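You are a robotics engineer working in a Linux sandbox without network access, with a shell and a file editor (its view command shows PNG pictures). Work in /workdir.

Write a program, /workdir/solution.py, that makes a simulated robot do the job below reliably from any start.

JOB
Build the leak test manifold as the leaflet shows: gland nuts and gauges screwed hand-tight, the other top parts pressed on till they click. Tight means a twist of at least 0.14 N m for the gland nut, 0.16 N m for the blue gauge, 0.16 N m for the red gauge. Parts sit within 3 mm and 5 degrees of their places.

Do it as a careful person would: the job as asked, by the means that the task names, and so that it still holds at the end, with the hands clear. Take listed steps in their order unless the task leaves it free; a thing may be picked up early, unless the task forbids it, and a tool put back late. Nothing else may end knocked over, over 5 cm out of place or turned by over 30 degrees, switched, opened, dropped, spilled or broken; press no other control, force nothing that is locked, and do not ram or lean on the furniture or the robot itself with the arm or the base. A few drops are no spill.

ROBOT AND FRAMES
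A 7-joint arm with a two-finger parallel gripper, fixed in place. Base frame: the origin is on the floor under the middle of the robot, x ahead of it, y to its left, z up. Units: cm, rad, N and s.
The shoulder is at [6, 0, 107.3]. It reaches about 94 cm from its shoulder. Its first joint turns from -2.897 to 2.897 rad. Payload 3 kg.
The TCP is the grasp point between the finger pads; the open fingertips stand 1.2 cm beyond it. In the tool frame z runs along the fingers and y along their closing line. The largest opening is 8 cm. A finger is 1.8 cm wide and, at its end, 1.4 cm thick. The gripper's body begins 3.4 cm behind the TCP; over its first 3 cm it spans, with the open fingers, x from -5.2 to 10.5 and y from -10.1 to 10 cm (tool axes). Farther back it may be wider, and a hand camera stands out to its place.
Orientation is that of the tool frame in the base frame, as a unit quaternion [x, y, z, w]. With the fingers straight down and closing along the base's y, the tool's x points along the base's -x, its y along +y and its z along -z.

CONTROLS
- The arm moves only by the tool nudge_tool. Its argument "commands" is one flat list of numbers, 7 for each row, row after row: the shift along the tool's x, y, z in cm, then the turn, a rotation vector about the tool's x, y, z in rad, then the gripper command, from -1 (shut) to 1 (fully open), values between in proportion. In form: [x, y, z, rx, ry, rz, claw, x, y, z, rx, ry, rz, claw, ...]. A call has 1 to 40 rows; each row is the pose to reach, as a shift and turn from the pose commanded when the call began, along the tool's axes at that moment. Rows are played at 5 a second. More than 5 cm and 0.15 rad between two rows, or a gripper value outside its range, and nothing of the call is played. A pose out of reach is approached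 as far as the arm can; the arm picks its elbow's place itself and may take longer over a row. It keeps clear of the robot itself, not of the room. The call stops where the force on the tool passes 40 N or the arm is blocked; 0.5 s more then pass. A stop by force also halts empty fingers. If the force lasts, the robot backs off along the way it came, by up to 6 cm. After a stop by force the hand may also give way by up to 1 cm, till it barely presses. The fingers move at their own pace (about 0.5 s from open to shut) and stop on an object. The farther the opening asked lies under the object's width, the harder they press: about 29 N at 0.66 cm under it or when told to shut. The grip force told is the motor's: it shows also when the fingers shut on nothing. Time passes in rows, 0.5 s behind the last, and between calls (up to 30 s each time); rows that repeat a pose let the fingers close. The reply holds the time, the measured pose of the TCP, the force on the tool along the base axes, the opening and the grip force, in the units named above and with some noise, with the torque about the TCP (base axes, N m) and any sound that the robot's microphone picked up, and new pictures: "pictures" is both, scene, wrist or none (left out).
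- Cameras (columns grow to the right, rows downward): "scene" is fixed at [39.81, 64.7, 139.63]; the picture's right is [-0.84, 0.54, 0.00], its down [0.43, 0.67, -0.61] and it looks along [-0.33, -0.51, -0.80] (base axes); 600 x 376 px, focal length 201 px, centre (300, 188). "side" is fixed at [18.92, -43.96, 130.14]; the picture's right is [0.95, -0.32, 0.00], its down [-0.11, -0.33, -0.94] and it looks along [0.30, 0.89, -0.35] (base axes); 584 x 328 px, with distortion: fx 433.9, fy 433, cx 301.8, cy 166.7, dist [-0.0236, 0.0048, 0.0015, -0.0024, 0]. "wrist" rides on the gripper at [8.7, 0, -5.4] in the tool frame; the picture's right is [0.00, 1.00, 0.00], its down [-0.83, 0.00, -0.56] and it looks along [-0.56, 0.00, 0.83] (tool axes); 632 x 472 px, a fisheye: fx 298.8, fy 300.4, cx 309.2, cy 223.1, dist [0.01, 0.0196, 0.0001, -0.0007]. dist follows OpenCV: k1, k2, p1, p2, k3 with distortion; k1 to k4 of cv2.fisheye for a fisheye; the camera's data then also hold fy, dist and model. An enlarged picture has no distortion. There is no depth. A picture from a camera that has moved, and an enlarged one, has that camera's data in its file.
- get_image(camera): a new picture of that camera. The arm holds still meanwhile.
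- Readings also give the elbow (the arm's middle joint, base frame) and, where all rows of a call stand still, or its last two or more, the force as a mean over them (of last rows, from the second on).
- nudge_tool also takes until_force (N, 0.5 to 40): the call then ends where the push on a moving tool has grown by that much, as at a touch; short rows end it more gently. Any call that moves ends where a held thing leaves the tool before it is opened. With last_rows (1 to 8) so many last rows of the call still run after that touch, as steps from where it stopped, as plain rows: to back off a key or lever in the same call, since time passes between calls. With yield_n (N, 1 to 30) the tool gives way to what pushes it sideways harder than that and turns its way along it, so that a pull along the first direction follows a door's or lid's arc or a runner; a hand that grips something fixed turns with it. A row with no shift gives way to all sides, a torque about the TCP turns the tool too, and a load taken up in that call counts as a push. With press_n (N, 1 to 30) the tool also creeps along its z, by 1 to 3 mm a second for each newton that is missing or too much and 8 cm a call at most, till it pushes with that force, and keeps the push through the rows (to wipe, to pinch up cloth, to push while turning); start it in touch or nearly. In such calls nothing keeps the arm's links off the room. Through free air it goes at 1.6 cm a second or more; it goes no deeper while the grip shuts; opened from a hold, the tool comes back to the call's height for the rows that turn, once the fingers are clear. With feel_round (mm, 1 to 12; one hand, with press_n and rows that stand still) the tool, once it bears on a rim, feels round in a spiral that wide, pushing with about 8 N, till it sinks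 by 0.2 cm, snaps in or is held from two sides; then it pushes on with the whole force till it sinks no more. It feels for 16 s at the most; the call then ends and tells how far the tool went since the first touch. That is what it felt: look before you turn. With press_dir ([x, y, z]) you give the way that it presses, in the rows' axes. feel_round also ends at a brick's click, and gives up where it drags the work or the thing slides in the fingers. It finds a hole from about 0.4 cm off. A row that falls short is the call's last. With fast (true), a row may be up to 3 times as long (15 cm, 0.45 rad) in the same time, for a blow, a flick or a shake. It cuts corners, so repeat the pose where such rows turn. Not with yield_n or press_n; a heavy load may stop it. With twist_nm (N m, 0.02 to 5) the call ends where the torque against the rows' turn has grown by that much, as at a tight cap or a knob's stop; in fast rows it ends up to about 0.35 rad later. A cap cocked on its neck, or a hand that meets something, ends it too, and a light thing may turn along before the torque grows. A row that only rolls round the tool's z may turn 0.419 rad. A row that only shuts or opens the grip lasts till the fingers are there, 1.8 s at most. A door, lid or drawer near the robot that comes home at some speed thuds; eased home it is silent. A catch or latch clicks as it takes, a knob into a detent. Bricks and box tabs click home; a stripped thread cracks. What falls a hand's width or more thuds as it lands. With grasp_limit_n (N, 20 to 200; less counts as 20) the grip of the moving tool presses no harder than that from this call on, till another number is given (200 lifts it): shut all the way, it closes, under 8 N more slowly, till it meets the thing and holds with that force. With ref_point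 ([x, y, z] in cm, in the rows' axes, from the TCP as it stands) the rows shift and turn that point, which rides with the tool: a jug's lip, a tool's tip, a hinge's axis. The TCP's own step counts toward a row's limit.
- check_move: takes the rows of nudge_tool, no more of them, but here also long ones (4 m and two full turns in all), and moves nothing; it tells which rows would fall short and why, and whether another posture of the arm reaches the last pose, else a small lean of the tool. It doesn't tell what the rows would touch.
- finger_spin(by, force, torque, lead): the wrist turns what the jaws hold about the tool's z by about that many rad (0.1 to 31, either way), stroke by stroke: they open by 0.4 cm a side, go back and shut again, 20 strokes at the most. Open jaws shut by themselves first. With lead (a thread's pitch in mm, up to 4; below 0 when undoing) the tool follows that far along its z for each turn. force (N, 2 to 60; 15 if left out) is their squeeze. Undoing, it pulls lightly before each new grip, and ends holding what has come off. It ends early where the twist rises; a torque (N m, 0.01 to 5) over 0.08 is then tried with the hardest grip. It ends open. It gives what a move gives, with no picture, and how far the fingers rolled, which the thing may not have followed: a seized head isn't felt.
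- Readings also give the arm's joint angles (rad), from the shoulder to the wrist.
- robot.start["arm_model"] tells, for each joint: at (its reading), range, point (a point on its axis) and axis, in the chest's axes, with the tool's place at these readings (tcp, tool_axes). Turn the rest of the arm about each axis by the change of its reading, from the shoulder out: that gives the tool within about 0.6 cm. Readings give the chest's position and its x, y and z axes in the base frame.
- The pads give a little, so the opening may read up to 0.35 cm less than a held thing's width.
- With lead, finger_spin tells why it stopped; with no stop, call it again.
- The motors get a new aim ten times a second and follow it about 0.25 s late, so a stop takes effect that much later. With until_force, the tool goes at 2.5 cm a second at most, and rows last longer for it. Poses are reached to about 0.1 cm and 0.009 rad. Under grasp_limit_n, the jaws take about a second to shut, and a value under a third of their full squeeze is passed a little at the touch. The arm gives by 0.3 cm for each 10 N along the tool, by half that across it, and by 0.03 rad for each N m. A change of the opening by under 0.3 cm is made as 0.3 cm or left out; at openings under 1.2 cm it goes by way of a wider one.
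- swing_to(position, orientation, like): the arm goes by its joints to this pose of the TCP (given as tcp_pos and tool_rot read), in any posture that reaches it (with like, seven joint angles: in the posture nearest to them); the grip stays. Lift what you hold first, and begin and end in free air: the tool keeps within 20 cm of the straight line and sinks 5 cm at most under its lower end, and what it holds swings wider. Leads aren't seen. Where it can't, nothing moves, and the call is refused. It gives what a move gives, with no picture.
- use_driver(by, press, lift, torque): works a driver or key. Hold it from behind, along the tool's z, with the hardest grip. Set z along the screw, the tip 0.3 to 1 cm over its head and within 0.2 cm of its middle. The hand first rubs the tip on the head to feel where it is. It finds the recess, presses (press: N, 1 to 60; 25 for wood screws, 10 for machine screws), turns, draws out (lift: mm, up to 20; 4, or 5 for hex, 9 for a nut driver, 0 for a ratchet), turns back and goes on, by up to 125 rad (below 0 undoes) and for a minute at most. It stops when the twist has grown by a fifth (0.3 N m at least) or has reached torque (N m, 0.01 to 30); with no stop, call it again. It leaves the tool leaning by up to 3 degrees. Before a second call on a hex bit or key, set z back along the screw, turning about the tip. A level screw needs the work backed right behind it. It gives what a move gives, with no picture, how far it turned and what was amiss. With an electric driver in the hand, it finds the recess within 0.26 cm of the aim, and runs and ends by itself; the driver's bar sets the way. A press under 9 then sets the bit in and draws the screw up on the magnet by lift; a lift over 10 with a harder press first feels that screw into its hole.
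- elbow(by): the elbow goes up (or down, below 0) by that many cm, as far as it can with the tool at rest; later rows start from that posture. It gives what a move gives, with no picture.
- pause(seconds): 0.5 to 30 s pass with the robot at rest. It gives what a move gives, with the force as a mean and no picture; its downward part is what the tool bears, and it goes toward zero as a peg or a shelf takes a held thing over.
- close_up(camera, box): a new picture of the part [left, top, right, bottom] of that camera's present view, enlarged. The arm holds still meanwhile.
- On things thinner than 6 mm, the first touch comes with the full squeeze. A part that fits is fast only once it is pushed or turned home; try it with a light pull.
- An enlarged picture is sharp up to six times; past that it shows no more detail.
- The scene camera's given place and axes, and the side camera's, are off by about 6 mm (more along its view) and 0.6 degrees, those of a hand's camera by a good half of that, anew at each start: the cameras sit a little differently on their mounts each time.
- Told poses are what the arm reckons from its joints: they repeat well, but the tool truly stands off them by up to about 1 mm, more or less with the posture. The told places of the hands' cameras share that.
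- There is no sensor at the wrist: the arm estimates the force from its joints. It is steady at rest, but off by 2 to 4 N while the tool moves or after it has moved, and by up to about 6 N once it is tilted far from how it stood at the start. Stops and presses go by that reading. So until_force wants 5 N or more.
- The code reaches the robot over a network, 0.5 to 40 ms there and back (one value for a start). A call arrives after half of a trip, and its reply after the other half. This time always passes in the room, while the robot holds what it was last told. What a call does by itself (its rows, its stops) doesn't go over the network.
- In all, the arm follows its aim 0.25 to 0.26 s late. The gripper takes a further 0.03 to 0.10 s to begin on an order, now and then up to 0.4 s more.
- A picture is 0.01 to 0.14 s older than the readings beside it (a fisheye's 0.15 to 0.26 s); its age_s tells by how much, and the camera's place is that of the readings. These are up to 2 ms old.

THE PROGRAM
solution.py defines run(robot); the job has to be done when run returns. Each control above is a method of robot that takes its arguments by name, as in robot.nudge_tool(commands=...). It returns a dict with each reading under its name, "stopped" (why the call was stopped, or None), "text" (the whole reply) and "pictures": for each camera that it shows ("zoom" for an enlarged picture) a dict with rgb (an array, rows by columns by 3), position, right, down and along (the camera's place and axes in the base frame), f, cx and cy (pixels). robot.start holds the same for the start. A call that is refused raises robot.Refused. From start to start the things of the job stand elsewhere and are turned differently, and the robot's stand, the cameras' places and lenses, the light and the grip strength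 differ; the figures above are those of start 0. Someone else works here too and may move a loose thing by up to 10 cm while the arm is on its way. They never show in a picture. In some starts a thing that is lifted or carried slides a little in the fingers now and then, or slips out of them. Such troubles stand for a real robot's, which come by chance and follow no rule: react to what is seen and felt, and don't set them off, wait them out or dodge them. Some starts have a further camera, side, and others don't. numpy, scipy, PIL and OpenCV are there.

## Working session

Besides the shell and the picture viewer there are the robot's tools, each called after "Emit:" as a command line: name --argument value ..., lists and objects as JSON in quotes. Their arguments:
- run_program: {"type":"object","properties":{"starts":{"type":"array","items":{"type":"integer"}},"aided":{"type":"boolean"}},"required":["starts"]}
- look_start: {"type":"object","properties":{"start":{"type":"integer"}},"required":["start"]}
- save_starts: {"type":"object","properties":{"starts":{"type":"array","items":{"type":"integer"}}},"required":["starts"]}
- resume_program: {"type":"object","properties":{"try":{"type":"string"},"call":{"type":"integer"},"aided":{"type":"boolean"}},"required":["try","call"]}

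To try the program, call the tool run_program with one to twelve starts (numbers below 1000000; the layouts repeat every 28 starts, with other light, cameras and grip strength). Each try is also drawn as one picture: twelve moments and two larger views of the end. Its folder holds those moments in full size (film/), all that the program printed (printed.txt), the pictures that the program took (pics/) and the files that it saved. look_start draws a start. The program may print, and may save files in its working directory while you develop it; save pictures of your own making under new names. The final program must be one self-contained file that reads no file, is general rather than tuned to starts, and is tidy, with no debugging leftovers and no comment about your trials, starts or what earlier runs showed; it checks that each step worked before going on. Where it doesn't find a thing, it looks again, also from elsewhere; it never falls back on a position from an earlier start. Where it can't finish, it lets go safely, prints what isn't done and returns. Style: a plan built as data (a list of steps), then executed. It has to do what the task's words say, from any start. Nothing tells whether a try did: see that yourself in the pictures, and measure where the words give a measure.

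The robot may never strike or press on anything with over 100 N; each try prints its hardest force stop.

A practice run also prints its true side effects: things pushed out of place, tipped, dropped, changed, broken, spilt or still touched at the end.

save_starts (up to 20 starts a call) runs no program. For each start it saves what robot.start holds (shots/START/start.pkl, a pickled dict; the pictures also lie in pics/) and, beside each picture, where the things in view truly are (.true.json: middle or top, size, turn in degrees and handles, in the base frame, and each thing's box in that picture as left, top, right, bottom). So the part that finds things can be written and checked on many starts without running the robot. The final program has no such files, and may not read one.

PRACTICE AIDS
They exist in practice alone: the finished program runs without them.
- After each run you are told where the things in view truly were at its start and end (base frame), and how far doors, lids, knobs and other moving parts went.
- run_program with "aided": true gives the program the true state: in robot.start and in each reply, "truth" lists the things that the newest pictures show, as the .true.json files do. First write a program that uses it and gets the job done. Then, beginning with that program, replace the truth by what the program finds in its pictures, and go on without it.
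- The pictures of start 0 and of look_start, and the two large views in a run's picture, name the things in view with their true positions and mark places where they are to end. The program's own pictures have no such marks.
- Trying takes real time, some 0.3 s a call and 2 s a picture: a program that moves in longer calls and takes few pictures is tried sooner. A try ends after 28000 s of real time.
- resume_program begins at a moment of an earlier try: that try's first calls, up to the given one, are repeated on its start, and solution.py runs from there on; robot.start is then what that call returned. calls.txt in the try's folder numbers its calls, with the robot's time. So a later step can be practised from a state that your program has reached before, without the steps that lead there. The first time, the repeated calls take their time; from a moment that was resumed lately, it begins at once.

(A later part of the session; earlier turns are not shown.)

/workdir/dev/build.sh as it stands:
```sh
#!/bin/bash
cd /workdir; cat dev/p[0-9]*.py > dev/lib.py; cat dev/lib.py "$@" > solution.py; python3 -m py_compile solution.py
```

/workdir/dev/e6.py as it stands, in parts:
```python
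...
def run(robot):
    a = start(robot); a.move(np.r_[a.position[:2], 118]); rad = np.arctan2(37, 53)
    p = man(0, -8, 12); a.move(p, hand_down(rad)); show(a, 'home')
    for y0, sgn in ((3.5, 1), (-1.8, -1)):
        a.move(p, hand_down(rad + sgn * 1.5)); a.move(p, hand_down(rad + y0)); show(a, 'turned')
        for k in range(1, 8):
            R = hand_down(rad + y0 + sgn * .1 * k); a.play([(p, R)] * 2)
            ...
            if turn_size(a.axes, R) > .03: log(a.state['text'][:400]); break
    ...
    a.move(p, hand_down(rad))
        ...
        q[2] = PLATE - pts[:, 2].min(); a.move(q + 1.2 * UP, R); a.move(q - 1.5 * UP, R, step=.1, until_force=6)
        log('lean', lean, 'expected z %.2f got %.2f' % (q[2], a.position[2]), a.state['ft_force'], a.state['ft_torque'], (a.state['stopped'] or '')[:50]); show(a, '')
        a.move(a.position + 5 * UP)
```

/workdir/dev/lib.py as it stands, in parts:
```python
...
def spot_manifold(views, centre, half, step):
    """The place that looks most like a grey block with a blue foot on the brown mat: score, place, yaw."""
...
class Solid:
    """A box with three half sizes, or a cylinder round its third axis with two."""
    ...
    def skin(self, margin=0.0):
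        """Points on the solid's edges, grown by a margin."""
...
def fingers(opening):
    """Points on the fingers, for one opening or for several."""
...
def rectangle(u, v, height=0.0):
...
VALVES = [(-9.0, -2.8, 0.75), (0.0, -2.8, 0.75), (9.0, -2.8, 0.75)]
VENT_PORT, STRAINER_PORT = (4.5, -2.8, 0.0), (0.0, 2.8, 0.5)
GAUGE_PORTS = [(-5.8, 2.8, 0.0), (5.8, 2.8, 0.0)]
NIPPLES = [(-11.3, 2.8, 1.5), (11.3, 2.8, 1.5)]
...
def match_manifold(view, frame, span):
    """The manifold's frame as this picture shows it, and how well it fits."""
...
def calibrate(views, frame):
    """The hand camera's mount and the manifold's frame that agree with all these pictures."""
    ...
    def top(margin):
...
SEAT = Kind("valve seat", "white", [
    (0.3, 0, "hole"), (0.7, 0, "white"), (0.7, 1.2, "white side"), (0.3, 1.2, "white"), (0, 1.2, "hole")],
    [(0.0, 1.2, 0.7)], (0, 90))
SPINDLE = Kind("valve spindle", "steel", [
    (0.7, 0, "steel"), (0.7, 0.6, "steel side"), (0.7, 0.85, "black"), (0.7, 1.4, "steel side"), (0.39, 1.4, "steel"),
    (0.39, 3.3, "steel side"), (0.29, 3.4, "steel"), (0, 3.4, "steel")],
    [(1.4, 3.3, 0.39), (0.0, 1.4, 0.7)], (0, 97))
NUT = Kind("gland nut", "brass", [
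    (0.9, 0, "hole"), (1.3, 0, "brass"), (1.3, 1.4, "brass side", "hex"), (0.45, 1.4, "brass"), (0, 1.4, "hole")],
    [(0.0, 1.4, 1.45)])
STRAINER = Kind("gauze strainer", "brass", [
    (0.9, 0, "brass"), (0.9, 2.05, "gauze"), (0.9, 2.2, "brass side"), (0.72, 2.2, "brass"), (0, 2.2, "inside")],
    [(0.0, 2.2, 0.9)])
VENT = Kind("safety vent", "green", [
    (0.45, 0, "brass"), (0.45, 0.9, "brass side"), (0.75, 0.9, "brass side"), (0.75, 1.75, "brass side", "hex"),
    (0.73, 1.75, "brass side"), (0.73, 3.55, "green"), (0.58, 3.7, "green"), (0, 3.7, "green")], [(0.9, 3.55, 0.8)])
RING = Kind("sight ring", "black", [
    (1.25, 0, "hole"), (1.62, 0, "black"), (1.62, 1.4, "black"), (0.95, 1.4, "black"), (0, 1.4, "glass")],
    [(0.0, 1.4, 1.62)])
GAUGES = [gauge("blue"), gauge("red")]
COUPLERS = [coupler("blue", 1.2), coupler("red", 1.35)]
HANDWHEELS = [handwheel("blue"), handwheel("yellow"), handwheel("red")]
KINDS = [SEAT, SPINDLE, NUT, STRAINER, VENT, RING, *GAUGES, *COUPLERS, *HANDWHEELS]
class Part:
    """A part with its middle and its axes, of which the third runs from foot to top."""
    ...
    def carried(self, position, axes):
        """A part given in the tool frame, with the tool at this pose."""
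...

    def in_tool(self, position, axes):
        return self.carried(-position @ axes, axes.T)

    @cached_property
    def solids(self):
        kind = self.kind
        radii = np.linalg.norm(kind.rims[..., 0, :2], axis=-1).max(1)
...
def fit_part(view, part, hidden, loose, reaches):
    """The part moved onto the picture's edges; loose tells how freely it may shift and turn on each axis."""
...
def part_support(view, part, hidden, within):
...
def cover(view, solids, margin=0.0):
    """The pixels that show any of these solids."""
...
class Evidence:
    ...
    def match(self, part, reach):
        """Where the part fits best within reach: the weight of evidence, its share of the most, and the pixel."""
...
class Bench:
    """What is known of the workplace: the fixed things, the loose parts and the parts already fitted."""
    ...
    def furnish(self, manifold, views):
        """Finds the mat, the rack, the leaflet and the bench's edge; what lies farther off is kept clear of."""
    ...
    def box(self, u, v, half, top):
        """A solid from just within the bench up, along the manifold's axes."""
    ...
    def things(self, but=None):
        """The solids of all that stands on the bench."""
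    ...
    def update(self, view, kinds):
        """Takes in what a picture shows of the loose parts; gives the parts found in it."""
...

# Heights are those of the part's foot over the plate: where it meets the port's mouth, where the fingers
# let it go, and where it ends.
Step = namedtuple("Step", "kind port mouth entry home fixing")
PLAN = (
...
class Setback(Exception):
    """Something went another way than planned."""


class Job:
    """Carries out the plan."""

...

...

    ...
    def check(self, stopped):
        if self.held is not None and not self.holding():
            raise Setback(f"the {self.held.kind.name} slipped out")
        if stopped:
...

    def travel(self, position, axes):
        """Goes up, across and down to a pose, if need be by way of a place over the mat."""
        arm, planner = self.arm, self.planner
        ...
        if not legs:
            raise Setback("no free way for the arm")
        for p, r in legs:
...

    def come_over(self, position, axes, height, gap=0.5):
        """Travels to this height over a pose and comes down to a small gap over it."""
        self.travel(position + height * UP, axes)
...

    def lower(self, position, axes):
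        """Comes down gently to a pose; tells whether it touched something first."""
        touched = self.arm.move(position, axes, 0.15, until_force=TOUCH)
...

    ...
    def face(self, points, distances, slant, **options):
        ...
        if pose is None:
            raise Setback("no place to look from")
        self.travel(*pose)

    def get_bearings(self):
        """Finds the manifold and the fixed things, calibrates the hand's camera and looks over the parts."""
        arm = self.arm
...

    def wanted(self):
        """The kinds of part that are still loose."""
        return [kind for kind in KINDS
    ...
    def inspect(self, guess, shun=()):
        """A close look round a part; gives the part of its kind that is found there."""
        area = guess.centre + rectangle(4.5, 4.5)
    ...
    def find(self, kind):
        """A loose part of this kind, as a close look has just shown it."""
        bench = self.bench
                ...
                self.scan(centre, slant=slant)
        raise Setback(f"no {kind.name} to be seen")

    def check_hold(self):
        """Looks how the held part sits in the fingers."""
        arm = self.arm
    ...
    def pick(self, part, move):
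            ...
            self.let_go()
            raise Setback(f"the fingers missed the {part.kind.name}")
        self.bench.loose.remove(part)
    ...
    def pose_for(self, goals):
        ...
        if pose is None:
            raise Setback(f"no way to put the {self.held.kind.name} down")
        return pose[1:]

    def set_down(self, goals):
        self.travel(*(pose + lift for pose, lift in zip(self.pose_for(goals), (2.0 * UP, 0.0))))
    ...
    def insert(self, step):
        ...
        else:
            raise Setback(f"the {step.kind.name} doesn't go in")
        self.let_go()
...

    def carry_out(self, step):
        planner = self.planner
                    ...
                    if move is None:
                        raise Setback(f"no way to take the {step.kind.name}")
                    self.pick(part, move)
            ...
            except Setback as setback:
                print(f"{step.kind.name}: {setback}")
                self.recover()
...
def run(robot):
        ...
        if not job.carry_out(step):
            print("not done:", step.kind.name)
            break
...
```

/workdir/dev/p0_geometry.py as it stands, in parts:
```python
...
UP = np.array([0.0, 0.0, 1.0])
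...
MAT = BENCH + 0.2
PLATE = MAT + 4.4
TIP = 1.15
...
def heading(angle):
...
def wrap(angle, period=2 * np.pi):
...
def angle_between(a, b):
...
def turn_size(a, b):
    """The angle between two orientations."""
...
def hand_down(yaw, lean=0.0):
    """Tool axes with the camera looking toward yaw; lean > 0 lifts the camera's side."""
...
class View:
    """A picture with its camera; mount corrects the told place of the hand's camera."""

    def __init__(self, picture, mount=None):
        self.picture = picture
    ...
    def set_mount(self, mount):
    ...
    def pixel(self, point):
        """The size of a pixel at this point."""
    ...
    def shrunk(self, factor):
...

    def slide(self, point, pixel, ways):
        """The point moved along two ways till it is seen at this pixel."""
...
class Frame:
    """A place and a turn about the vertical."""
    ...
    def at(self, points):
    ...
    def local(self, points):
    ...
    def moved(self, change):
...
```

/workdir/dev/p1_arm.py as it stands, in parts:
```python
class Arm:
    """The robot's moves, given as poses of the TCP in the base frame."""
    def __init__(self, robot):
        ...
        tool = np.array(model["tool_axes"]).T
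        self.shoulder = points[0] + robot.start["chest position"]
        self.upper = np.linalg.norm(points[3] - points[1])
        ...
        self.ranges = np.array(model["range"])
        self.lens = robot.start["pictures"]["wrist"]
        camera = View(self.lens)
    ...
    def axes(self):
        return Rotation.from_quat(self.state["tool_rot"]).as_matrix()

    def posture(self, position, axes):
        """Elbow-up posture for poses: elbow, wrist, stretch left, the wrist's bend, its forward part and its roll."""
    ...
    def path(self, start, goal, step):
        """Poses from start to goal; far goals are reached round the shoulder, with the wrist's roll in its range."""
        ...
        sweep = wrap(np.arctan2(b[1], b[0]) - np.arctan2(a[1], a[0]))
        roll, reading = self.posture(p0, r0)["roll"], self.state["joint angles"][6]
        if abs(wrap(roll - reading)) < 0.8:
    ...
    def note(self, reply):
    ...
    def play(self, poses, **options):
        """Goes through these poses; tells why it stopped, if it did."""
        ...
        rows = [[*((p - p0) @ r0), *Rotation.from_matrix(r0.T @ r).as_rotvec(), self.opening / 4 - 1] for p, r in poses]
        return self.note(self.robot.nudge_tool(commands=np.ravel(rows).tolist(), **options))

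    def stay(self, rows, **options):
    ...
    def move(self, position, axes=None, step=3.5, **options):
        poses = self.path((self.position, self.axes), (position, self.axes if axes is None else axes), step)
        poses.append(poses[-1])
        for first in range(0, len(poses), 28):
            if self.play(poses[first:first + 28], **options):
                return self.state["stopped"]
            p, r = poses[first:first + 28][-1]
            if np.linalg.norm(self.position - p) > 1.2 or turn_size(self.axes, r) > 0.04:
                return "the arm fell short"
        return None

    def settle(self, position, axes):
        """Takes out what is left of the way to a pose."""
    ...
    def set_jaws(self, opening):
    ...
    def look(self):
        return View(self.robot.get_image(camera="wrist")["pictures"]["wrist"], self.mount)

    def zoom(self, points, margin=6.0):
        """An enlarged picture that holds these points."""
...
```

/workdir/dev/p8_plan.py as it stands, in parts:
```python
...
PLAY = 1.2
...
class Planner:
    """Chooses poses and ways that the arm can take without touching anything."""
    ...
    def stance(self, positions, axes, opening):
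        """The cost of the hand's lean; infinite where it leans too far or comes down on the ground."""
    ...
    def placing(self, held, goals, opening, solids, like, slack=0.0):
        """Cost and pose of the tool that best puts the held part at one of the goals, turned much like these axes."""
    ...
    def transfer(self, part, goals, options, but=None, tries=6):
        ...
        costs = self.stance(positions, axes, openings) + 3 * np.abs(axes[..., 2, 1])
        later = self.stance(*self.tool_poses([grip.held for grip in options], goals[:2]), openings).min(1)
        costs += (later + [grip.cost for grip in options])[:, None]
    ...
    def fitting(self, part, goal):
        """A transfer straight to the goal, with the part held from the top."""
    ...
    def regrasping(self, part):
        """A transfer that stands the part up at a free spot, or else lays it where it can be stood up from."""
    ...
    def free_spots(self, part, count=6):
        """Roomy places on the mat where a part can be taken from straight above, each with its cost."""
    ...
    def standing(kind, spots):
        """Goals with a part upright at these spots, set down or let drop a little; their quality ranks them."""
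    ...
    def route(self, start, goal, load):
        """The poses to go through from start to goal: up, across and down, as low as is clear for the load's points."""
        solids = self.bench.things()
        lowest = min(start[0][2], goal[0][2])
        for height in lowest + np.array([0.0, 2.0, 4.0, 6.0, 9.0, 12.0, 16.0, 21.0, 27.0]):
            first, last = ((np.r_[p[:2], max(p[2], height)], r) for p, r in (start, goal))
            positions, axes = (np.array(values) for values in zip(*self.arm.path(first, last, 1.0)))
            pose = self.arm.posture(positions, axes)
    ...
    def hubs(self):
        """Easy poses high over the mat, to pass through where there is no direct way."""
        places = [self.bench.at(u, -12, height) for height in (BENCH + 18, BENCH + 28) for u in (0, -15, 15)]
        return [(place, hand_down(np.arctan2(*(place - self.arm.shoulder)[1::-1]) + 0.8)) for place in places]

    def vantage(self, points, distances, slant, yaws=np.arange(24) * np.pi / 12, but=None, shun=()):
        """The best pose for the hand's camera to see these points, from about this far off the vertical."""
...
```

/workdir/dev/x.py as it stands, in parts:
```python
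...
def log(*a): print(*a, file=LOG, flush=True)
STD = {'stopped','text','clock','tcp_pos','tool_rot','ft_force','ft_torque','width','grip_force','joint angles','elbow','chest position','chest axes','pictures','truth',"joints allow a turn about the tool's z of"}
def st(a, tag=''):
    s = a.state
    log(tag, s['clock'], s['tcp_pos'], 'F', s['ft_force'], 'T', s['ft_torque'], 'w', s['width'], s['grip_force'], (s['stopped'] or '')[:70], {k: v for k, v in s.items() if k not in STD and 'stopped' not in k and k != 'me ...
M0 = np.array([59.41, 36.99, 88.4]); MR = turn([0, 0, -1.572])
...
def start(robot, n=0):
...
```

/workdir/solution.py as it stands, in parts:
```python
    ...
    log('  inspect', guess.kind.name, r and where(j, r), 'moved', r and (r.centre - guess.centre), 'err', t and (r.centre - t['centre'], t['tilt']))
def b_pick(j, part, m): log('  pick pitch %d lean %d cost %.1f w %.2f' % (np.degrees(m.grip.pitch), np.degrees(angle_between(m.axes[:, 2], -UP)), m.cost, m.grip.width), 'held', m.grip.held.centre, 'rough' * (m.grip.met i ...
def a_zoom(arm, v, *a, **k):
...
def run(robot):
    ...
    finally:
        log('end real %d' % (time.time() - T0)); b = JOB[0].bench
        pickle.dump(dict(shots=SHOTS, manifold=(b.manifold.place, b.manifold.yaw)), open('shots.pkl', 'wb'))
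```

View /workdir/pics/m.png

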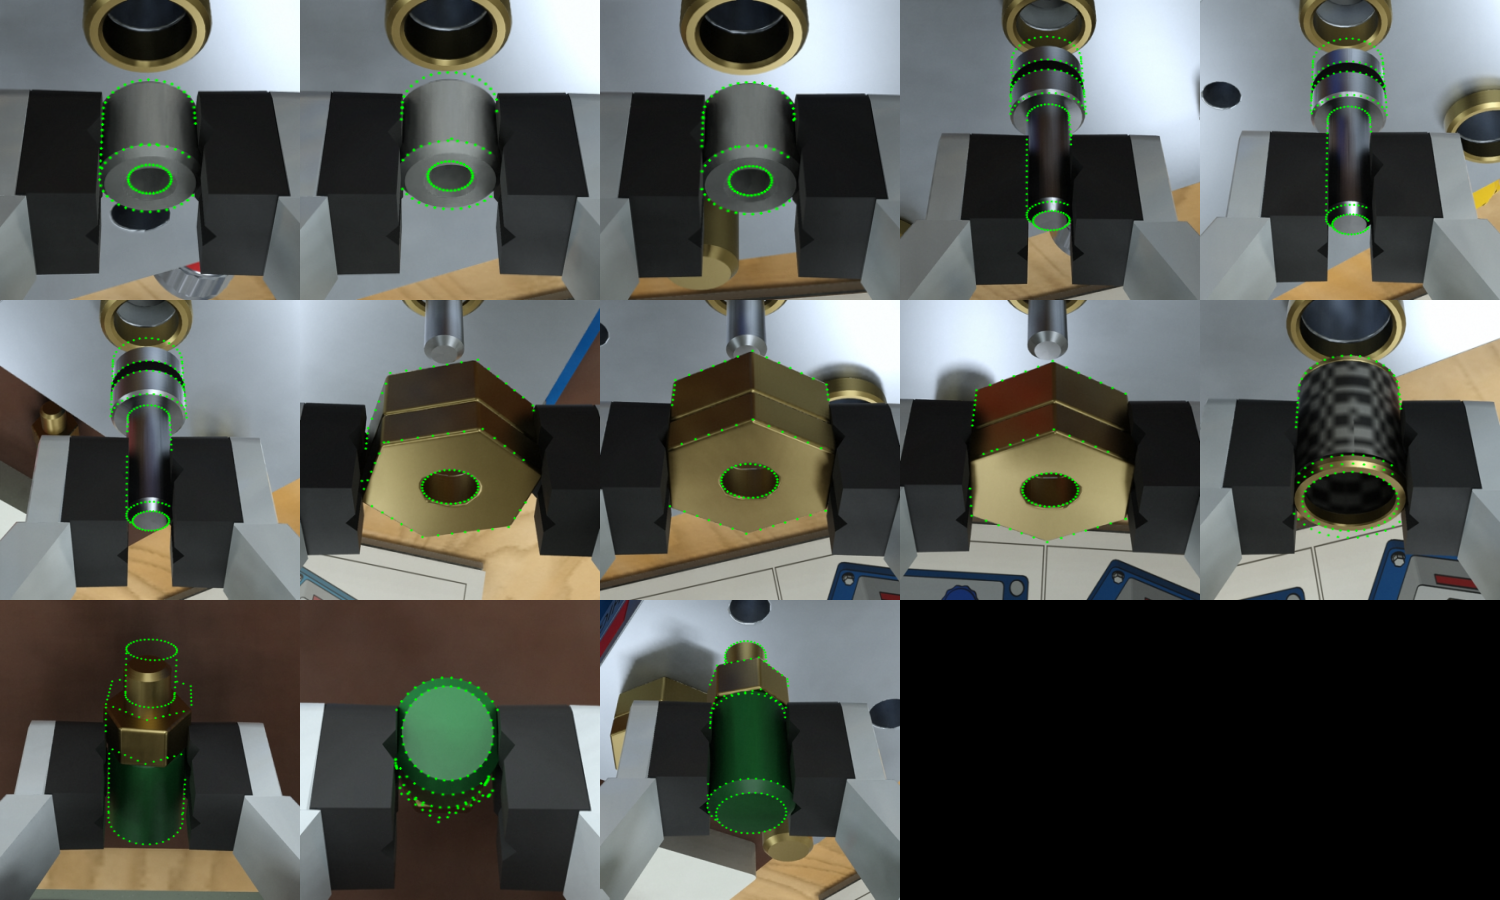

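```bash
cd /workdir && python3 - <<'E'
import re
def sub(path, old, new, count=1):
    s = open(path).read(); assert old in s, (path, old); open(path, 'w').write(s.replace(old, new, count))
sub('dev/p1_arm.py', '''        poses = self.path((self.position, self.axes), (position, self.axes if axes is None else axes), step)
        poses.append(poses[-1])
        for first in range(0, len(poses), 28):
            if self.play(poses[first:first + 28], **options):
                return self.state["stopped"]
            p, r = poses[first:first + 28][-1]
            if np.linalg.norm(self.position - p) > 1.2 or turn_size(self.axes, r) > 0.04:
                return "the arm fell short"
        return None
''', '''        """Goes to a pose; tells why it didn't get there, if so."""
        goal, misses = (position, self.axes if axes is None else axes), 0
        while misses < 3:
            poses = self.path((self.position, self.axes), goal, step)
            rows = (poses + poses[-1:])[:28]
            if self.play(rows, **options):
                return self.state["stopped"]
            if np.linalg.norm(self.position - rows[-1][0]) > 0.6 or turn_size(self.axes, rows[-1][1]) > 0.04:
                misses += 1
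            elif len(poses) < 28:
                return None
        return "the arm fell short"
''')
sub('dev/p0_geometry.py', '''    def slide(self, point, pixel, ways):''', '''    def in_tool(self, position, axes):
        """The same view in the frame of a tool at this pose."""
        turned = {name: np.asarray(self.picture[name]) @ axes for name in ("right", "down", "along")}
        return View(dict(self.picture, position=(self.picture["position"] - position) @ axes, **turned), self.mount)

    def slide(self, point, pixel, ways):''')
sub('dev/p8_plan.py', '''        later = self.stance(''', '''        if part.kind is NUT:
            closing = axes[..., 1] @ part.axes
            costs += 1.5 * np.abs(wrap(np.arctan2(closing[..., 1], closing[..., 0]), np.pi / 3))
        later = self.stance(''')
sub('dev/p8_plan.py', '''        solids = self.bench.things()
        lowest = min(start[0][2], goal[0][2])
        for height in lowest + np.array([0.0, 2.0, 4.0, 6.0, 9.0, 12.0, 16.0, 21.0, 27.0]):''', '''        solids = self.bench.things()
        if np.hypot(*(goal[0] - start[0])[:2]) > 3.0:
            solids.append(self.bench.box(0, 0, (200, 200), PLATE))
        lowest = min(start[0][2], goal[0][2])
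        for height in lowest + np.array([0.0, 1.5, 3.0, 4.5, 6.0, 8.0, 10.0, 13.0, 17.0, 22.0, 28.0]):''')
E
cat > dev/p9_job.py <<'E'


# Heights are those of the part's foot over the plate: where it meets the port's mouth, where the fingers
# let it go, and where it ends.
Step = namedtuple("Step", "kind port mouth entry home fixing")
PLAN = (
    [Step(SEAT, port, 0.75, 0.35, -1.8, "drop") for port in VALVES]
    + [Step(SPINDLE, port, 0.75, -0.6, -0.6, "stand") for port in VALVES]
    + [Step(NUT, port, 2.8, 0.5, 0.0, "screw") for port in VALVES]
    + [Step(STRAINER, STRAINER_PORT, 0.5, -0.4, -1.8, "drop"),
       Step(VENT, VENT_PORT, 0.0, -0.8, -0.9, "click"),
       Step(RING, STRAINER_PORT, 0.5, 0.1, 0.0, "click")]
    + [Step(kind, port, 0.0, -0.5, -0.9, "screw") for kind, port in zip(GAUGES, GAUGE_PORTS)]
    + [Step(kind, port, 1.5, 0.4, 0.0, "click") for kind, port in zip(COUPLERS, NIPPLES)]
    + [Step(kind, port, 2.8, 1.8, 1.4, "click") for kind, port in zip(HANDWHEELS, VALVES)])
STATIONS = (0.0, 22.0, -22.0)
TOUCH = 7.0


class Setback(Exception):
    """Something went another way than planned."""


class Job:
    """Carries out the plan."""

    def __init__(self, robot):
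        self.robot, self.arm = robot, Arm(robot)
        self.bench = self.planner = self.held = None
        self.width = 0.0

    # Moving

    def holding(self):
        return self.held is not None and self.arm.state["width"] > 0.3

    def check(self, stopped):
        if self.held is not None and not self.holding():
            raise Setback(f"the {self.held.kind.name} slipped out")
        if stopped:
            raise Setback(stopped)

    def travel(self, position, axes):
        """Goes up, across and down to a pose, if need be by way of a place over the mat."""
        arm, planner = self.arm, self.planner
        load = fingers(arm.opening if self.held is None else self.width)
        if self.held is not None:
            load = np.vstack([load] + [solid.skin() for solid in self.held.solids])
        here, goal = (arm.position, arm.axes), (position, axes)
        legs = planner.route(here, goal, load)
        for hub in [] if legs else planner.hubs():
            first, second = planner.route(here, hub, load), planner.route(hub, goal, load)
            if first and second:
                legs = first + second
                break
        if not legs:
            raise Setback("no free way for the arm")
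        for p, r in legs:
            if np.linalg.norm(p - arm.position) > 0.3 or turn_size(r, arm.axes) > 0.02:
                self.check(arm.move(p, r))
        if arm.state["elbow"][2] < arm.posture(position, axes)["elbow"][2] - 4.0:
            self.check(arm.note(self.robot.elbow(by=10)))

    def come_over(self, position, axes, height, gap=0.5):
        """Travels to this height over a pose and comes down to a small gap over it."""
        self.travel(position + height * UP, axes)
        self.check(self.arm.move(position + gap * UP, axes, 0.5, until_force=TOUCH + 3))
        self.arm.settle(position + gap * UP, axes)

    def lower(self, position, axes):
        """Comes down gently to a pose; tells whether it touched something first."""
        touched = self.arm.move(position, axes, 0.15, until_force=TOUCH)
        self.check(None)
        return bool(touched)

    def let_go(self):
        self.held = None
        self.arm.set_jaws(min(self.arm.state["width"] + PLAY, 8.0))

    def rise(self, height):
        self.check(self.arm.move(self.arm.position + height * UP, step=2.0))

    # Seeing

    def face(self, points, distances, slant, **options):
        pose = self.planner.vantage(points, distances, slant, **options)
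        if pose is None:
            raise Setback("no place to look from")
        self.travel(*pose)

    def get_bearings(self):
        """Finds the manifold and the fixed things, calibrates the hand's camera and looks over the parts."""
        arm = self.arm
        _, place, yaw = spot_manifold([View(picture) for picture in self.robot.start["pictures"].values()],
                                      arm.shoulder, 95, 1.0)
        yaw += np.pi * (heading(yaw + np.pi / 2) @ (arm.shoulder - place) > 0)
        self.bench = Bench(Frame([*place[:2], PLATE], yaw))
        self.planner = Planner(arm, self.bench)
        overviews, tiles, details = [], [], []
        for u in STATIONS:
            self.face(self.bench.area(u, -5, 14, 20), (40, 37, 44), 0.0)
            overviews.append(arm.look())
            tiles += [arm.zoom(self.bench.area(u, v, 14, 12)) for v in (-13, 5)]
        frame = max((match_manifold(overviews[0], Frame(self.bench.manifold.place, yaw + flip), 4.0)
                     for flip in (0.0, np.pi)), key=lambda match: match[0])[1]
        self.bench.manifold = frame = Frame([*frame.place[:2], PLATE], frame.yaw)
        plate = frame.at(rectangle(14, 6))
        for k in range(4):
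            self.face(plate, (24, 28), 0.2, yaws=frame.yaw + k * np.pi / 2 + np.linspace(-0.5, 0.5, 5))
            details.append(arm.zoom(plate, 10))
        arm.mount, frame = calibrate(details + overviews[:1], frame)
        for view in overviews + tiles:
            view.set_mount(arm.mount)
        self.bench.furnish(frame, overviews)
        for view in tiles:
            self.bench.update(view, self.wanted())

    def wanted(self):
        """The kinds of part that are still loose."""
        return [kind for kind in KINDS
                if sum(step.kind is kind for step in PLAN) > sum(part.kind is kind for part in self.bench.fitted)]

    def scan(self, centre, half=13.0, slant=0.0):
        area = [*centre[:2], MAT] + rectangle(half, half) @ self.bench.manifold.axes.T
        self.face(area, (36, 32, 42), slant)
        self.bench.update(self.arm.zoom(area), self.wanted())

    def inspect(self, guess, shun=()):
        """A close look round a part; gives the part of its kind that is found there."""
        area = guess.centre + rectangle(4.5, 4.5)
        self.face(area, (17, 21, 26, 33, 41), 0.4, but=guess, shun=shun)
        found = [part for part in self.bench.update(self.arm.zoom(area), self.wanted())
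                 if part.kind is guess.kind and part.quality > 0.2]
        return min(found, key=lambda part: np.linalg.norm(part.centre - guess.centre), default=None)

    def find(self, kind):
        """A loose part of this kind, as a close look has just shown it."""
        bench = self.bench
        searches = [(bench.at(u, v), slant) for slant in (0.0, 0.35) for u in STATIONS for v in (-13, 5)]
        for _ in range(len(searches) + 6):
            guesses = [part for part in bench.loose if part.kind is kind]
            if guesses:
                guess = max(guesses, key=lambda part: min(part.quality, 0.35) - 0.02 * part.tilt)
                part = self.inspect(guess)
                if part:
                    return part
                bench.loose = [other for other in bench.loose if other is not guess]
                self.scan(guess.centre)
            elif searches:
                centre, slant = searches.pop(0)
                self.scan(centre, slant=slant)
        raise Failure(f"no {kind.name} to be seen")

    def picture_of(self, part):
        return self.arm.zoom(np.vstack([solid.skin(0.7) for solid in part.solids]), 0)

    def check_hold(self):
        """Looks how the held part sits in the fingers."""
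        arm = self.arm
        view = self.picture_of(self.held.carried(arm.position, arm.axes)).in_tool(arm.position, arm.axes)
        view = view.shrunk(70 * view.pixel(self.held.centre))
        pads = [Solid([0, side * (self.width / 2 + 1.4), -1.0], np.eye(3), (0.9, 1.3, 2.15)) for side in (-1, 1)]
        hidden, held = cover(view, pads, 0.03), self.held
        if held.kind.hexagonal.any():
            held = max((held.moved(0.0, spin * held.axes[:, 2]) for spin in np.arange(12) * np.pi / 36),
                       key=lambda part: part_support(view, part, hidden, 0.08))
        seen = fit_part(view, held, hidden, np.array([0.3, 0.1, 0.01, 0.01, 0.01, 0.3]), (0.2, 0.1, 0.05))
        if self.held.kind.radius > 1.0:
            self.held = self.held.moved((seen.centre - held.centre) * [1, 0, 0])
        return seen

    # Handling

    def goal(self, step, height):
        return Part(step.kind, self.bench.at(*step.port[:2], PLATE + height + step.kind.height / 2), np.eye(3))

    def pick(self, part, move):
        arm, grip = self.arm, move.grip
        arm.opening = grip.opening
        self.come_over(move.position, move.axes, part.kind.size + 2.0, 0.0)
        arm.opening = 0.0
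        arm.stay(3, grasp_limit_n=40)
        self.width = arm.state["width"]
        if abs(self.width - grip.width + 0.15) > 0.4:
            self.let_go()
            raise Setback(f"the fingers missed the {part.kind.name}")
        self.bench.loose.remove(part)
        self.held = grip.held.moved((move.position - arm.position) @ arm.axes * [1, 0, 1])
        self.check_hold()
        self.rise(2.0)

    def pose_for(self, goals):
        pose = self.planner.placing(self.held, goals, self.width + PLAY, self.bench.things(), self.arm.axes, 0.3)
        if pose is None:
            raise Setback(f"no way to put the {self.held.kind.name} down")
        return pose[1:]

    def set_down(self, goals):
        position, axes = self.pose_for(goals)
        self.travel(position + 2.0 * UP, axes)
        self.check_hold()
        position, axes = self.pose_for(goals)
        self.come_over(position, axes, 2.0, 0.6)
        self.lower(position - 0.15 * UP, axes)
        part = self.held.carried(self.arm.position, self.arm.axes)
        part.quality = 0.5
        self.let_go()
        self.bench.loose.append(part)
        self.rise(part.kind.size + 2.0)

    def insert(self, step):
        arm, goal, above = self.arm, self.goal(step, step.entry), step.mouth - step.entry
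        position, axes = self.pose_for([goal])
        self.travel(position + (above + 1.5) * UP, axes)
        self.check_hold()
        position, axes = self.pose_for([goal])
        self.come_over(position, axes, above + 1.5, above + 0.4)
        for _ in range(4):
            self.lower(np.r_[arm.position[:2], position[2] - (0.0 if step.fixing == "drop" else 0.6)], axes)
            if arm.position[2] < position[2] + 0.2:
                break
            arm.stay(3, press_n=8, feel_round=3.5)
            self.check(None)
        else:
            raise Setback(f"the {step.kind.name} doesn't go in")
        self.let_go()
        self.bench.fitted.append(self.goal(step, step.home))

    def over_top(self, step, height):
        """The hand's pose, straight down and turned as it is, with the fingertips this far over a part's top."""
        position = self.goal(step, step.entry).centre + UP * (step.kind.height / 2 + TIP + height)
        return position, hand_down(np.arctan2(*-self.arm.axes[1::-1, 0]))

    def screw(self, step):
        arm = self.arm
        arm.settle(*self.over_top(step, -0.8))
        for _ in range(5):
            stopped = arm.note(self.robot.finger_spin(by=25, lead=1.5, torque=0.25))
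            if stopped:
                break
        arm.opening = arm.state["width"]

    def press(self, step):
        arm = self.arm
        position, axes = self.over_top(step, 0.6)
        self.rise(position[2] - arm.position[2])
        arm.set_jaws(0.0)
        arm.settle(position, axes)
        self.lower(position - 1.4 * UP, axes)
        arm.stay(12, press_n=30)

    def bring(self, step):
        """Puts a part into its port; one that can't go there as it lies is first stood up at a free spot."""
        for _ in range(5):
            part = self.find(step.kind)
            direct = self.planner.fitting(part, self.goal(step, step.entry))
            move = direct or self.planner.regrasping(part)
            if move is None:
                break
            self.pick(part, move)
            if direct:
                return self.insert(step)
            self.set_down(move.goals)
        raise Setback(f"no way to take the {step.kind.name}")

    def carry_out(self, step):
        self.arm.clicks, before = 0, len(self.bench.fitted)
        for _ in range(6):
            try:
                if len(self.bench.fitted) == before:
                    self.bring(step)
                if step.fixing == "screw":
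                    self.screw(step)
                if step.fixing == "click":
                    self.press(step)
                self.rise(max(self.over_top(step, 2.0)[0][2] - self.arm.position[2], 2.0) + step.kind.size)
                self.picture_of(self.bench.fitted[-1])
                return
            except Setback as setback:
                print(f"{step.kind.name}: {setback}")
                self.recover()
        raise Failure("too many setbacks")

    def recover(self):
        arm = self.arm
        if self.held is not None and not self.holding():
            self.bench.loose.append(Part(self.held.kind, np.r_[arm.position[:2], MAT + 1.0], np.eye(3), 0.5))
            self.held = None
        arm.move(arm.position + 4 * UP)
        if self.held is not None:
            spots = self.planner.free_spots(self.held.carried(arm.position, arm.axes))
            self.set_down(self.planner.standing(self.held.kind, spots))


class Failure(Exception):
    """The job can't be finished."""


def run(robot):
    job = Job(robot)
    job.get_bearings()
    for step in PLAN:
        try:
            job.carry_out(step)
        except Failure as failure:
            print("not done:", step.kind.name, failure)
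            break
    job.rise(10.0)
E
cat > dev/dbg.py <<'E'


import pickle, time, traceback, os
RESUME = None
LOG = open('log.txt', 'w'); T0 = time.time(); SHOTS = []; TRUTH = [None]; CALLS = [0]; CKPT = {}
np.set_printoptions(precision=2, suppress=True, linewidth=220)
def log(*a): print(*a, file=LOG, flush=True)
STD = {'stopped','text','clock','tcp_pos','tool_rot','ft_force','ft_torque','width','grip_force','joint angles','elbow','chest position','chest axes','pictures','truth',"joints allow a turn about the tool's z of",'mean force'}
class Spy:
    def __init__(self, robot): self.r = robot; self.start = robot.start; self.Refused = robot.Refused
    def __getattr__(self, name):
        def call(**k):
            try: s = getattr(self.r, name)(**k)
            except self.Refused as e: log('REFUSED', name, e); raise
            CALLS[0] += 1
            if s.get('truth') is not None: TRUTH[0] = s['truth']
            if 'tcp_pos' in s and name != 'get_image':
                o = {x: v for x, v in k.items() if x != 'commands'}
                ex = {x[:14]: v for x, v in s.items() if x not in STD and 'stopped' not in x}
                if o or s['stopped'] or ex: log('     #%d' % CALLS[0], name[:5], *('%s=%s' % (x[:7], v) for x, v in o.items()), s['tcp_pos'], 'F', s['ft_force'], 'w', s['width'], (s['stopped'] or '').replace('stopped in row', 'row').replace('the force on the tool changed by as much as was asked', 'TOUCH').split('; the commanded')[0][:110], ex or '')
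            return s
        return call
def nearest(kind, centre):
    c = [t for t in TRUTH[0] or [] if t['name'] == kind.name]
    return min(c, key=lambda t: np.linalg.norm(t['centre'] - centre), default=None)
def hook(cls, name, before=None, after=None):
    f = getattr(cls, name)
    def g(self, *a, **k):
        if before: before(self, *a, **k)
        r = f(self, *a, **k)
        if after: after(self, r, *a, **k)
        return r
    setattr(cls, name, g)
def where(j, p): return '%s z%.2f tilt %d q%.2f' % (j.bench.manifold.local(p.centre)[:2].round(1), p.centre[2], np.degrees(p.tilt), p.quality)
def err(p):
    t = nearest(p.kind, p.centre)
    return t and 'err %s tilt %s' % (p.centre - t['centre'], t['tilt']) or ''
def a_inspect(j, r, guess, *a, **k): log('  inspect', guess.kind.name, r and where(j, r), 'moved %.1f' % np.linalg.norm(r.centre - guess.centre) if r else 'at ' + where(j, guess), r and err(r))
def b_pick(j, part, m): log('  pick pitch %d lean %d cost %.1f w %.2f' % (np.degrees(m.grip.pitch), np.degrees(angle_between(m.axes[:, 2], -UP)), m.cost, m.grip.width), 'held', m.grip.held.centre, 'rough' * (m.grip.met is not m.grip.held))
def a_hold(j, r, *a, **k):
    if j.held is None: return
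    p = j.held.carried(j.arm.position, j.arm.axes); t = nearest(p.kind, p.centre)
    log('  hold', j.held.centre, 'tilt %.0f' % np.degrees(p.tilt), 'seen', r and r.centre, r and 'q%.2f' % r.quality, t and 'true %s tilt %s' % ((t['centre'] - j.arm.position) @ j.arm.axes, t['tilt']))
def a_zoom(arm, v, *a, **k):
    SHOTS.append(dict(pic=v.picture, mount=arm.mount, truth=TRUTH[0], tcp=(arm.position, arm.axes), width=arm.state['width'], call=CALLS[0], step=STEP[0], by=[f.name for f in traceback.extract_stack()[-9:-2] if f.name != 'g']))
    j = JOB[0]
    if j.held is not None: SHOTS[-1]['held'] = (j.held.kind.name, j.held.centre, j.held.axes)
    ok, b = cv2.imencode('.jpg', v.rgb, [cv2.IMWRITE_JPEG_QUALITY, 98, cv2.IMWRITE_JPEG_SAMPLING_FACTOR, cv2.IMWRITE_JPEG_SAMPLING_FACTOR_444]); SHOTS[-1]['pic'] = dict(v.picture, rgb=b, lens=dict(v.picture['lens'], rgb=np.zeros((1, 1, 3), np.uint8)))
JOB = [None]; STEP = [-1]
def plain(o):
    if isinstance(o, Kind): return ('Kind', o.name)
    if isinstance(o, (Part, Solid, Frame)): return (type(o).__name__, {k: plain(v) for k, v in o.__dict__.items() if k != 'solids'})
    return [plain(x) for x in o] if isinstance(o, list) else o
def rich(o):
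    if isinstance(o, tuple) and isinstance(o[0], str):
        if o[0] == 'Kind': return next(k for k in KINDS if k.name == o[1])
        x = object.__new__(globals()[o[0]]); x.__dict__.update({k: rich(v) for k, v in o[1].items()}); return x
    return [rich(x) for x in o] if isinstance(o, list) else o
def b_step(j, s):
    STEP[0] = PLAN.index(s)
    log('== %d %s call %d clock %s real %d' % (STEP[0], s.kind.name, CALLS[0], j.arm.state['clock'], time.time() - T0))
    CKPT[STEP[0]] = pickle.dumps(dict(call=CALLS[0], mount=j.arm.mount, opening=j.arm.opening, state={k: v for k, v in j.arm.state.items() if k != 'pictures'}, bench={k: plain(v) for k, v in j.bench.__dict__.items()}))
hook(Job, '__init__', after=lambda j, r, *a: JOB.__setitem__(0, j))
hook(Job, 'inspect', after=a_inspect); hook(Job, 'pick', b_pick); hook(Arm, 'zoom', after=a_zoom); hook(Job, 'check_hold', after=a_hold)
hook(Job, 'get_bearings', after=lambda j, r: log('bearings', j.arm.mount.round(3), j.bench.manifold.place, round(j.bench.manifold.yaw, 3), len(j.bench.loose), [(p.kind.name, where(j, p)) for p in j.bench.loose if p.quality < .3], 'shoulder', j.bench.manifold.local(j.arm.shoulder)))
hook(Job, 'carry_out', b_step)
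hook(Setback, '__init__', lambda e, *a: log('  !!', *a))
for n in ('scan', 'set_down', 'insert', 'screw', 'press', 'recover'): hook(Job, n, lambda j, *a, n=n, **k: log('  ' + n))
_run = run
def run(robot):
    global PLAN
    spy = Spy(robot); start = robot.start
    try:
        if RESUME is None: _run(spy)
        else:
            d = pickle.load(open('/workdir/runs/%s/shots.pkl' % RESUME[0], 'rb')); c = pickle.loads(d['ckpt'][RESUME[1]])
            spy.start = start = d['start']; j = Job(spy); CALLS[0] = c['call']
            j.arm.mount, j.arm.opening, j.arm.state = c['mount'], c['opening'], c['state']
            j.bench = object.__new__(Bench); j.bench.__dict__.update({k: rich(v) for k, v in c['bench'].items()}); j.planner = Planner(j.arm, j.bench)
            for step in PLAN[RESUME[1]:RESUME[2]]: j.carry_out(step)
    except Exception: log(traceback.format_exc()); raise
    finally:
        log('end real %d' % (time.time() - T0)); b = JOB[0].bench
        pickle.dump(dict(shots=SHOTS, manifold=(b.manifold.place, b.manifold.yaw), ckpt=CKPT, start=dict(start)), open('shots.pkl', 'wb'))
E
dev/build.sh dev/dbg.py; df -h /workdir | tail -1; du -sh runs/020_start0
```

```text
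/dev/vda        252G  2.8G   79G   4% /
93M	runs/020_start0
```

Emit:
run_program --starts '[0,1]' --aided true

```text
start 0: the program ran to its end; ended at 1500 s after 740 calls; force stops 1, the hardest at 40 N; side effects: none; picture: runs/022_start0/film.png
truly, at the start (base frame, cm): valve seat middle [39.3, 29.7, 84.8], turned -33.0 degrees; valve spindle middle [41.4, 23.0, 85.9], turned -52.0 degrees; valve seat middle [42.2, 40.1, 84.8], turned 101.0 degrees; valve spindle middle [43.2, 30.3, 85.9], turned -176.0 degrees; valve seat middle [38.9, 35.5, 84.8], turned -112.0 degrees; valve spindle middle [41.0, 51.4, 85.9], turned 91.0 degrees; gauze strainer middle [46.7, 46.5, 85.3], turned 13.0 degrees; gland nut middle [47.8, 29.8, 84.9], turned -47.0 degrees; gland nut middle [47.0, 55.0, 84.9], turned -91.0 degrees; gland nut middle [46.2, 22.5, 84.9], turned -120.0 degrees; sight ring middle [47.3, 62.5, 84.9], turned -175.0 degrees; safety vent middle [61.3, 19.2, 84.9], turned 47.0 degrees; blue gauge middle [40.0, 14.7, 86.4], turned 130.0 degrees; red gauge middle [59.8, 7.2, 86.4], turned -16.0 degrees; blue coupler middle [65.4, 58.5, 85.4], turned -47.0 degrees; red coupler middle [67.7, 42.2, 85.6], turned 48.0 degrees
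truly, at the end (base frame, cm): valve seat middle [56.7, 28.0, 87.4], turned -38.0 degrees; valve spindle middle [56.7, 46.0, 89.7], turned -52.0 degrees; valve seat middle [56.7, 46.0, 87.4], turned 101.0 degrees; valve spindle middle [56.7, 28.0, 89.7], turned -173.0 degrees; valve seat middle [56.7, 37.0, 87.4], turned -115.0 degrees; valve spindle middle [56.7, 37.0, 89.7], turned 92.0 degrees; gauze strainer middle [62.3, 37.0, 87.9], turned 9.0 degrees; gland nut middle [56.7, 46.0, 89.3], turned -45.0 degrees; gland nut middle [56.7, 28.0, 89.3], turned -90.0 degrees; gland nut middle [56.7, 37.0, 89.3], turned -120.0 degrees; sight ring middle [62.3, 37.0, 89.3], turned -173.0 degrees; safety vent middle [56.7, 32.5, 89.6], turned -13.0 degrees; blue gauge middle [62.3, 42.8, 89.9], turned 137.0 degrees; red gauge middle [62.3, 31.2, 89.9], turned 7.0 degrees; blue coupler middle [62.3, 48.3, 90.9], turned 99.0 degrees; red coupler middle [62.3, 25.7, 90.9], turned 175.0 degrees
valve seat: the valve seat doesn't go in
valve seat: the valve seat doesn't go in
valve seat: the valve seat doesn't go in
valve seat: the valve seat doesn't go in
red coupler: no way to take the red coupler
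red coupler: no way to take the red coupler

start 1: the program ran to its end; ended at 501 s after 225 calls; force stops 1, the hardest at 40 N; side effects: none; picture: runs/022_start1/film.png
truly, at the start (base frame, cm): valve seat middle [47.6, 17.8, 84.8], turned -129.0 degrees; valve spindle middle [37.0, 18.4, 85.9], turned 33.0 degrees; valve seat middle [28.2, 31.7, 84.8], turned -167.0 degrees; valve spindle middle [51.2, 16.5, 85.9], turned 141.0 degrees; valve seat middle [34.2, 38.4, 84.8], turned -63.0 degrees; valve spindle middle [45.3, 12.3, 85.9], turned 135.0 degrees; gauze strainer middle [21.7, 46.5, 85.2], turned -97.0 degrees; gland nut middle [29.0, 42.4, 84.9], turned 39.0 degrees; gland nut middle [35.8, 51.8, 84.9], turned 158.0 degrees; gland nut middle [33.0, 46.2, 84.9], turned 40.0 degrees; sight ring middle [40.3, 22.1, 84.9], turned 12.0 degrees; safety vent middle [54.0, 13.7, 84.9], turned 139.0 degrees; blue gauge middle [74.8, 15.5, 86.4], turned -48.0 degrees; red gauge middle [58.8, 0.5, 86.4], turned -31.0 degrees; blue coupler middle [46.6, 24.9, 85.4], turned -67.0 degrees; red coupler middle [34.4, 27.6, 85.5], turned 24.0 degrees
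truly, at the end (base frame, cm): valve seat middle [47.6, 17.8, 84.8], turned -129.0 degrees; valve spindle middle [37.0, 18.4, 85.9], turned 33.0 degrees; valve seat middle [28.2, 31.7, 84.8], turned -167.0 degrees; valve spindle middle [51.2, 16.5, 85.9], turned 141.0 degrees; valve seat middle [23.6, 37.3, 84.8], turned -69.0 degrees; valve spindle middle [45.3, 12.3, 85.9], turned 135.0 degrees; gauze strainer middle [21.7, 46.5, 85.2], turned -97.0 degrees; gland nut middle [29.0, 42.4, 84.9], turned 39.0 degrees; gland nut middle [35.8, 51.8, 84.9], turned 158.0 degrees; gland nut middle [33.0, 46.2, 84.9], turned 40.0 degrees; sight ring middle [40.3, 22.1, 84.9], turned 12.0 degrees; safety vent middle [54.0, 13.7, 84.9], turned 139.0 degrees; blue gauge middle [74.8, 15.5, 86.4], turned -48.0 degrees; red gauge middle [58.8, 0.5, 86.4], turned -31.0 degrees; blue coupler middle [46.6, 24.9, 85.4], turned -67.0 degrees; red coupler middle [34.4, 27.6, 85.5], turned 24.0 degrees
valve seat: the valve seat doesn't go in
valve seat: the valve seat doesn't go in
valve seat: the valve seat doesn't go in
valve seat: the valve seat doesn't go in
valve seat: the valve seat doesn't go in
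valve seat: the valve seat doesn't go in
not done: valve seat too many setbacks
```

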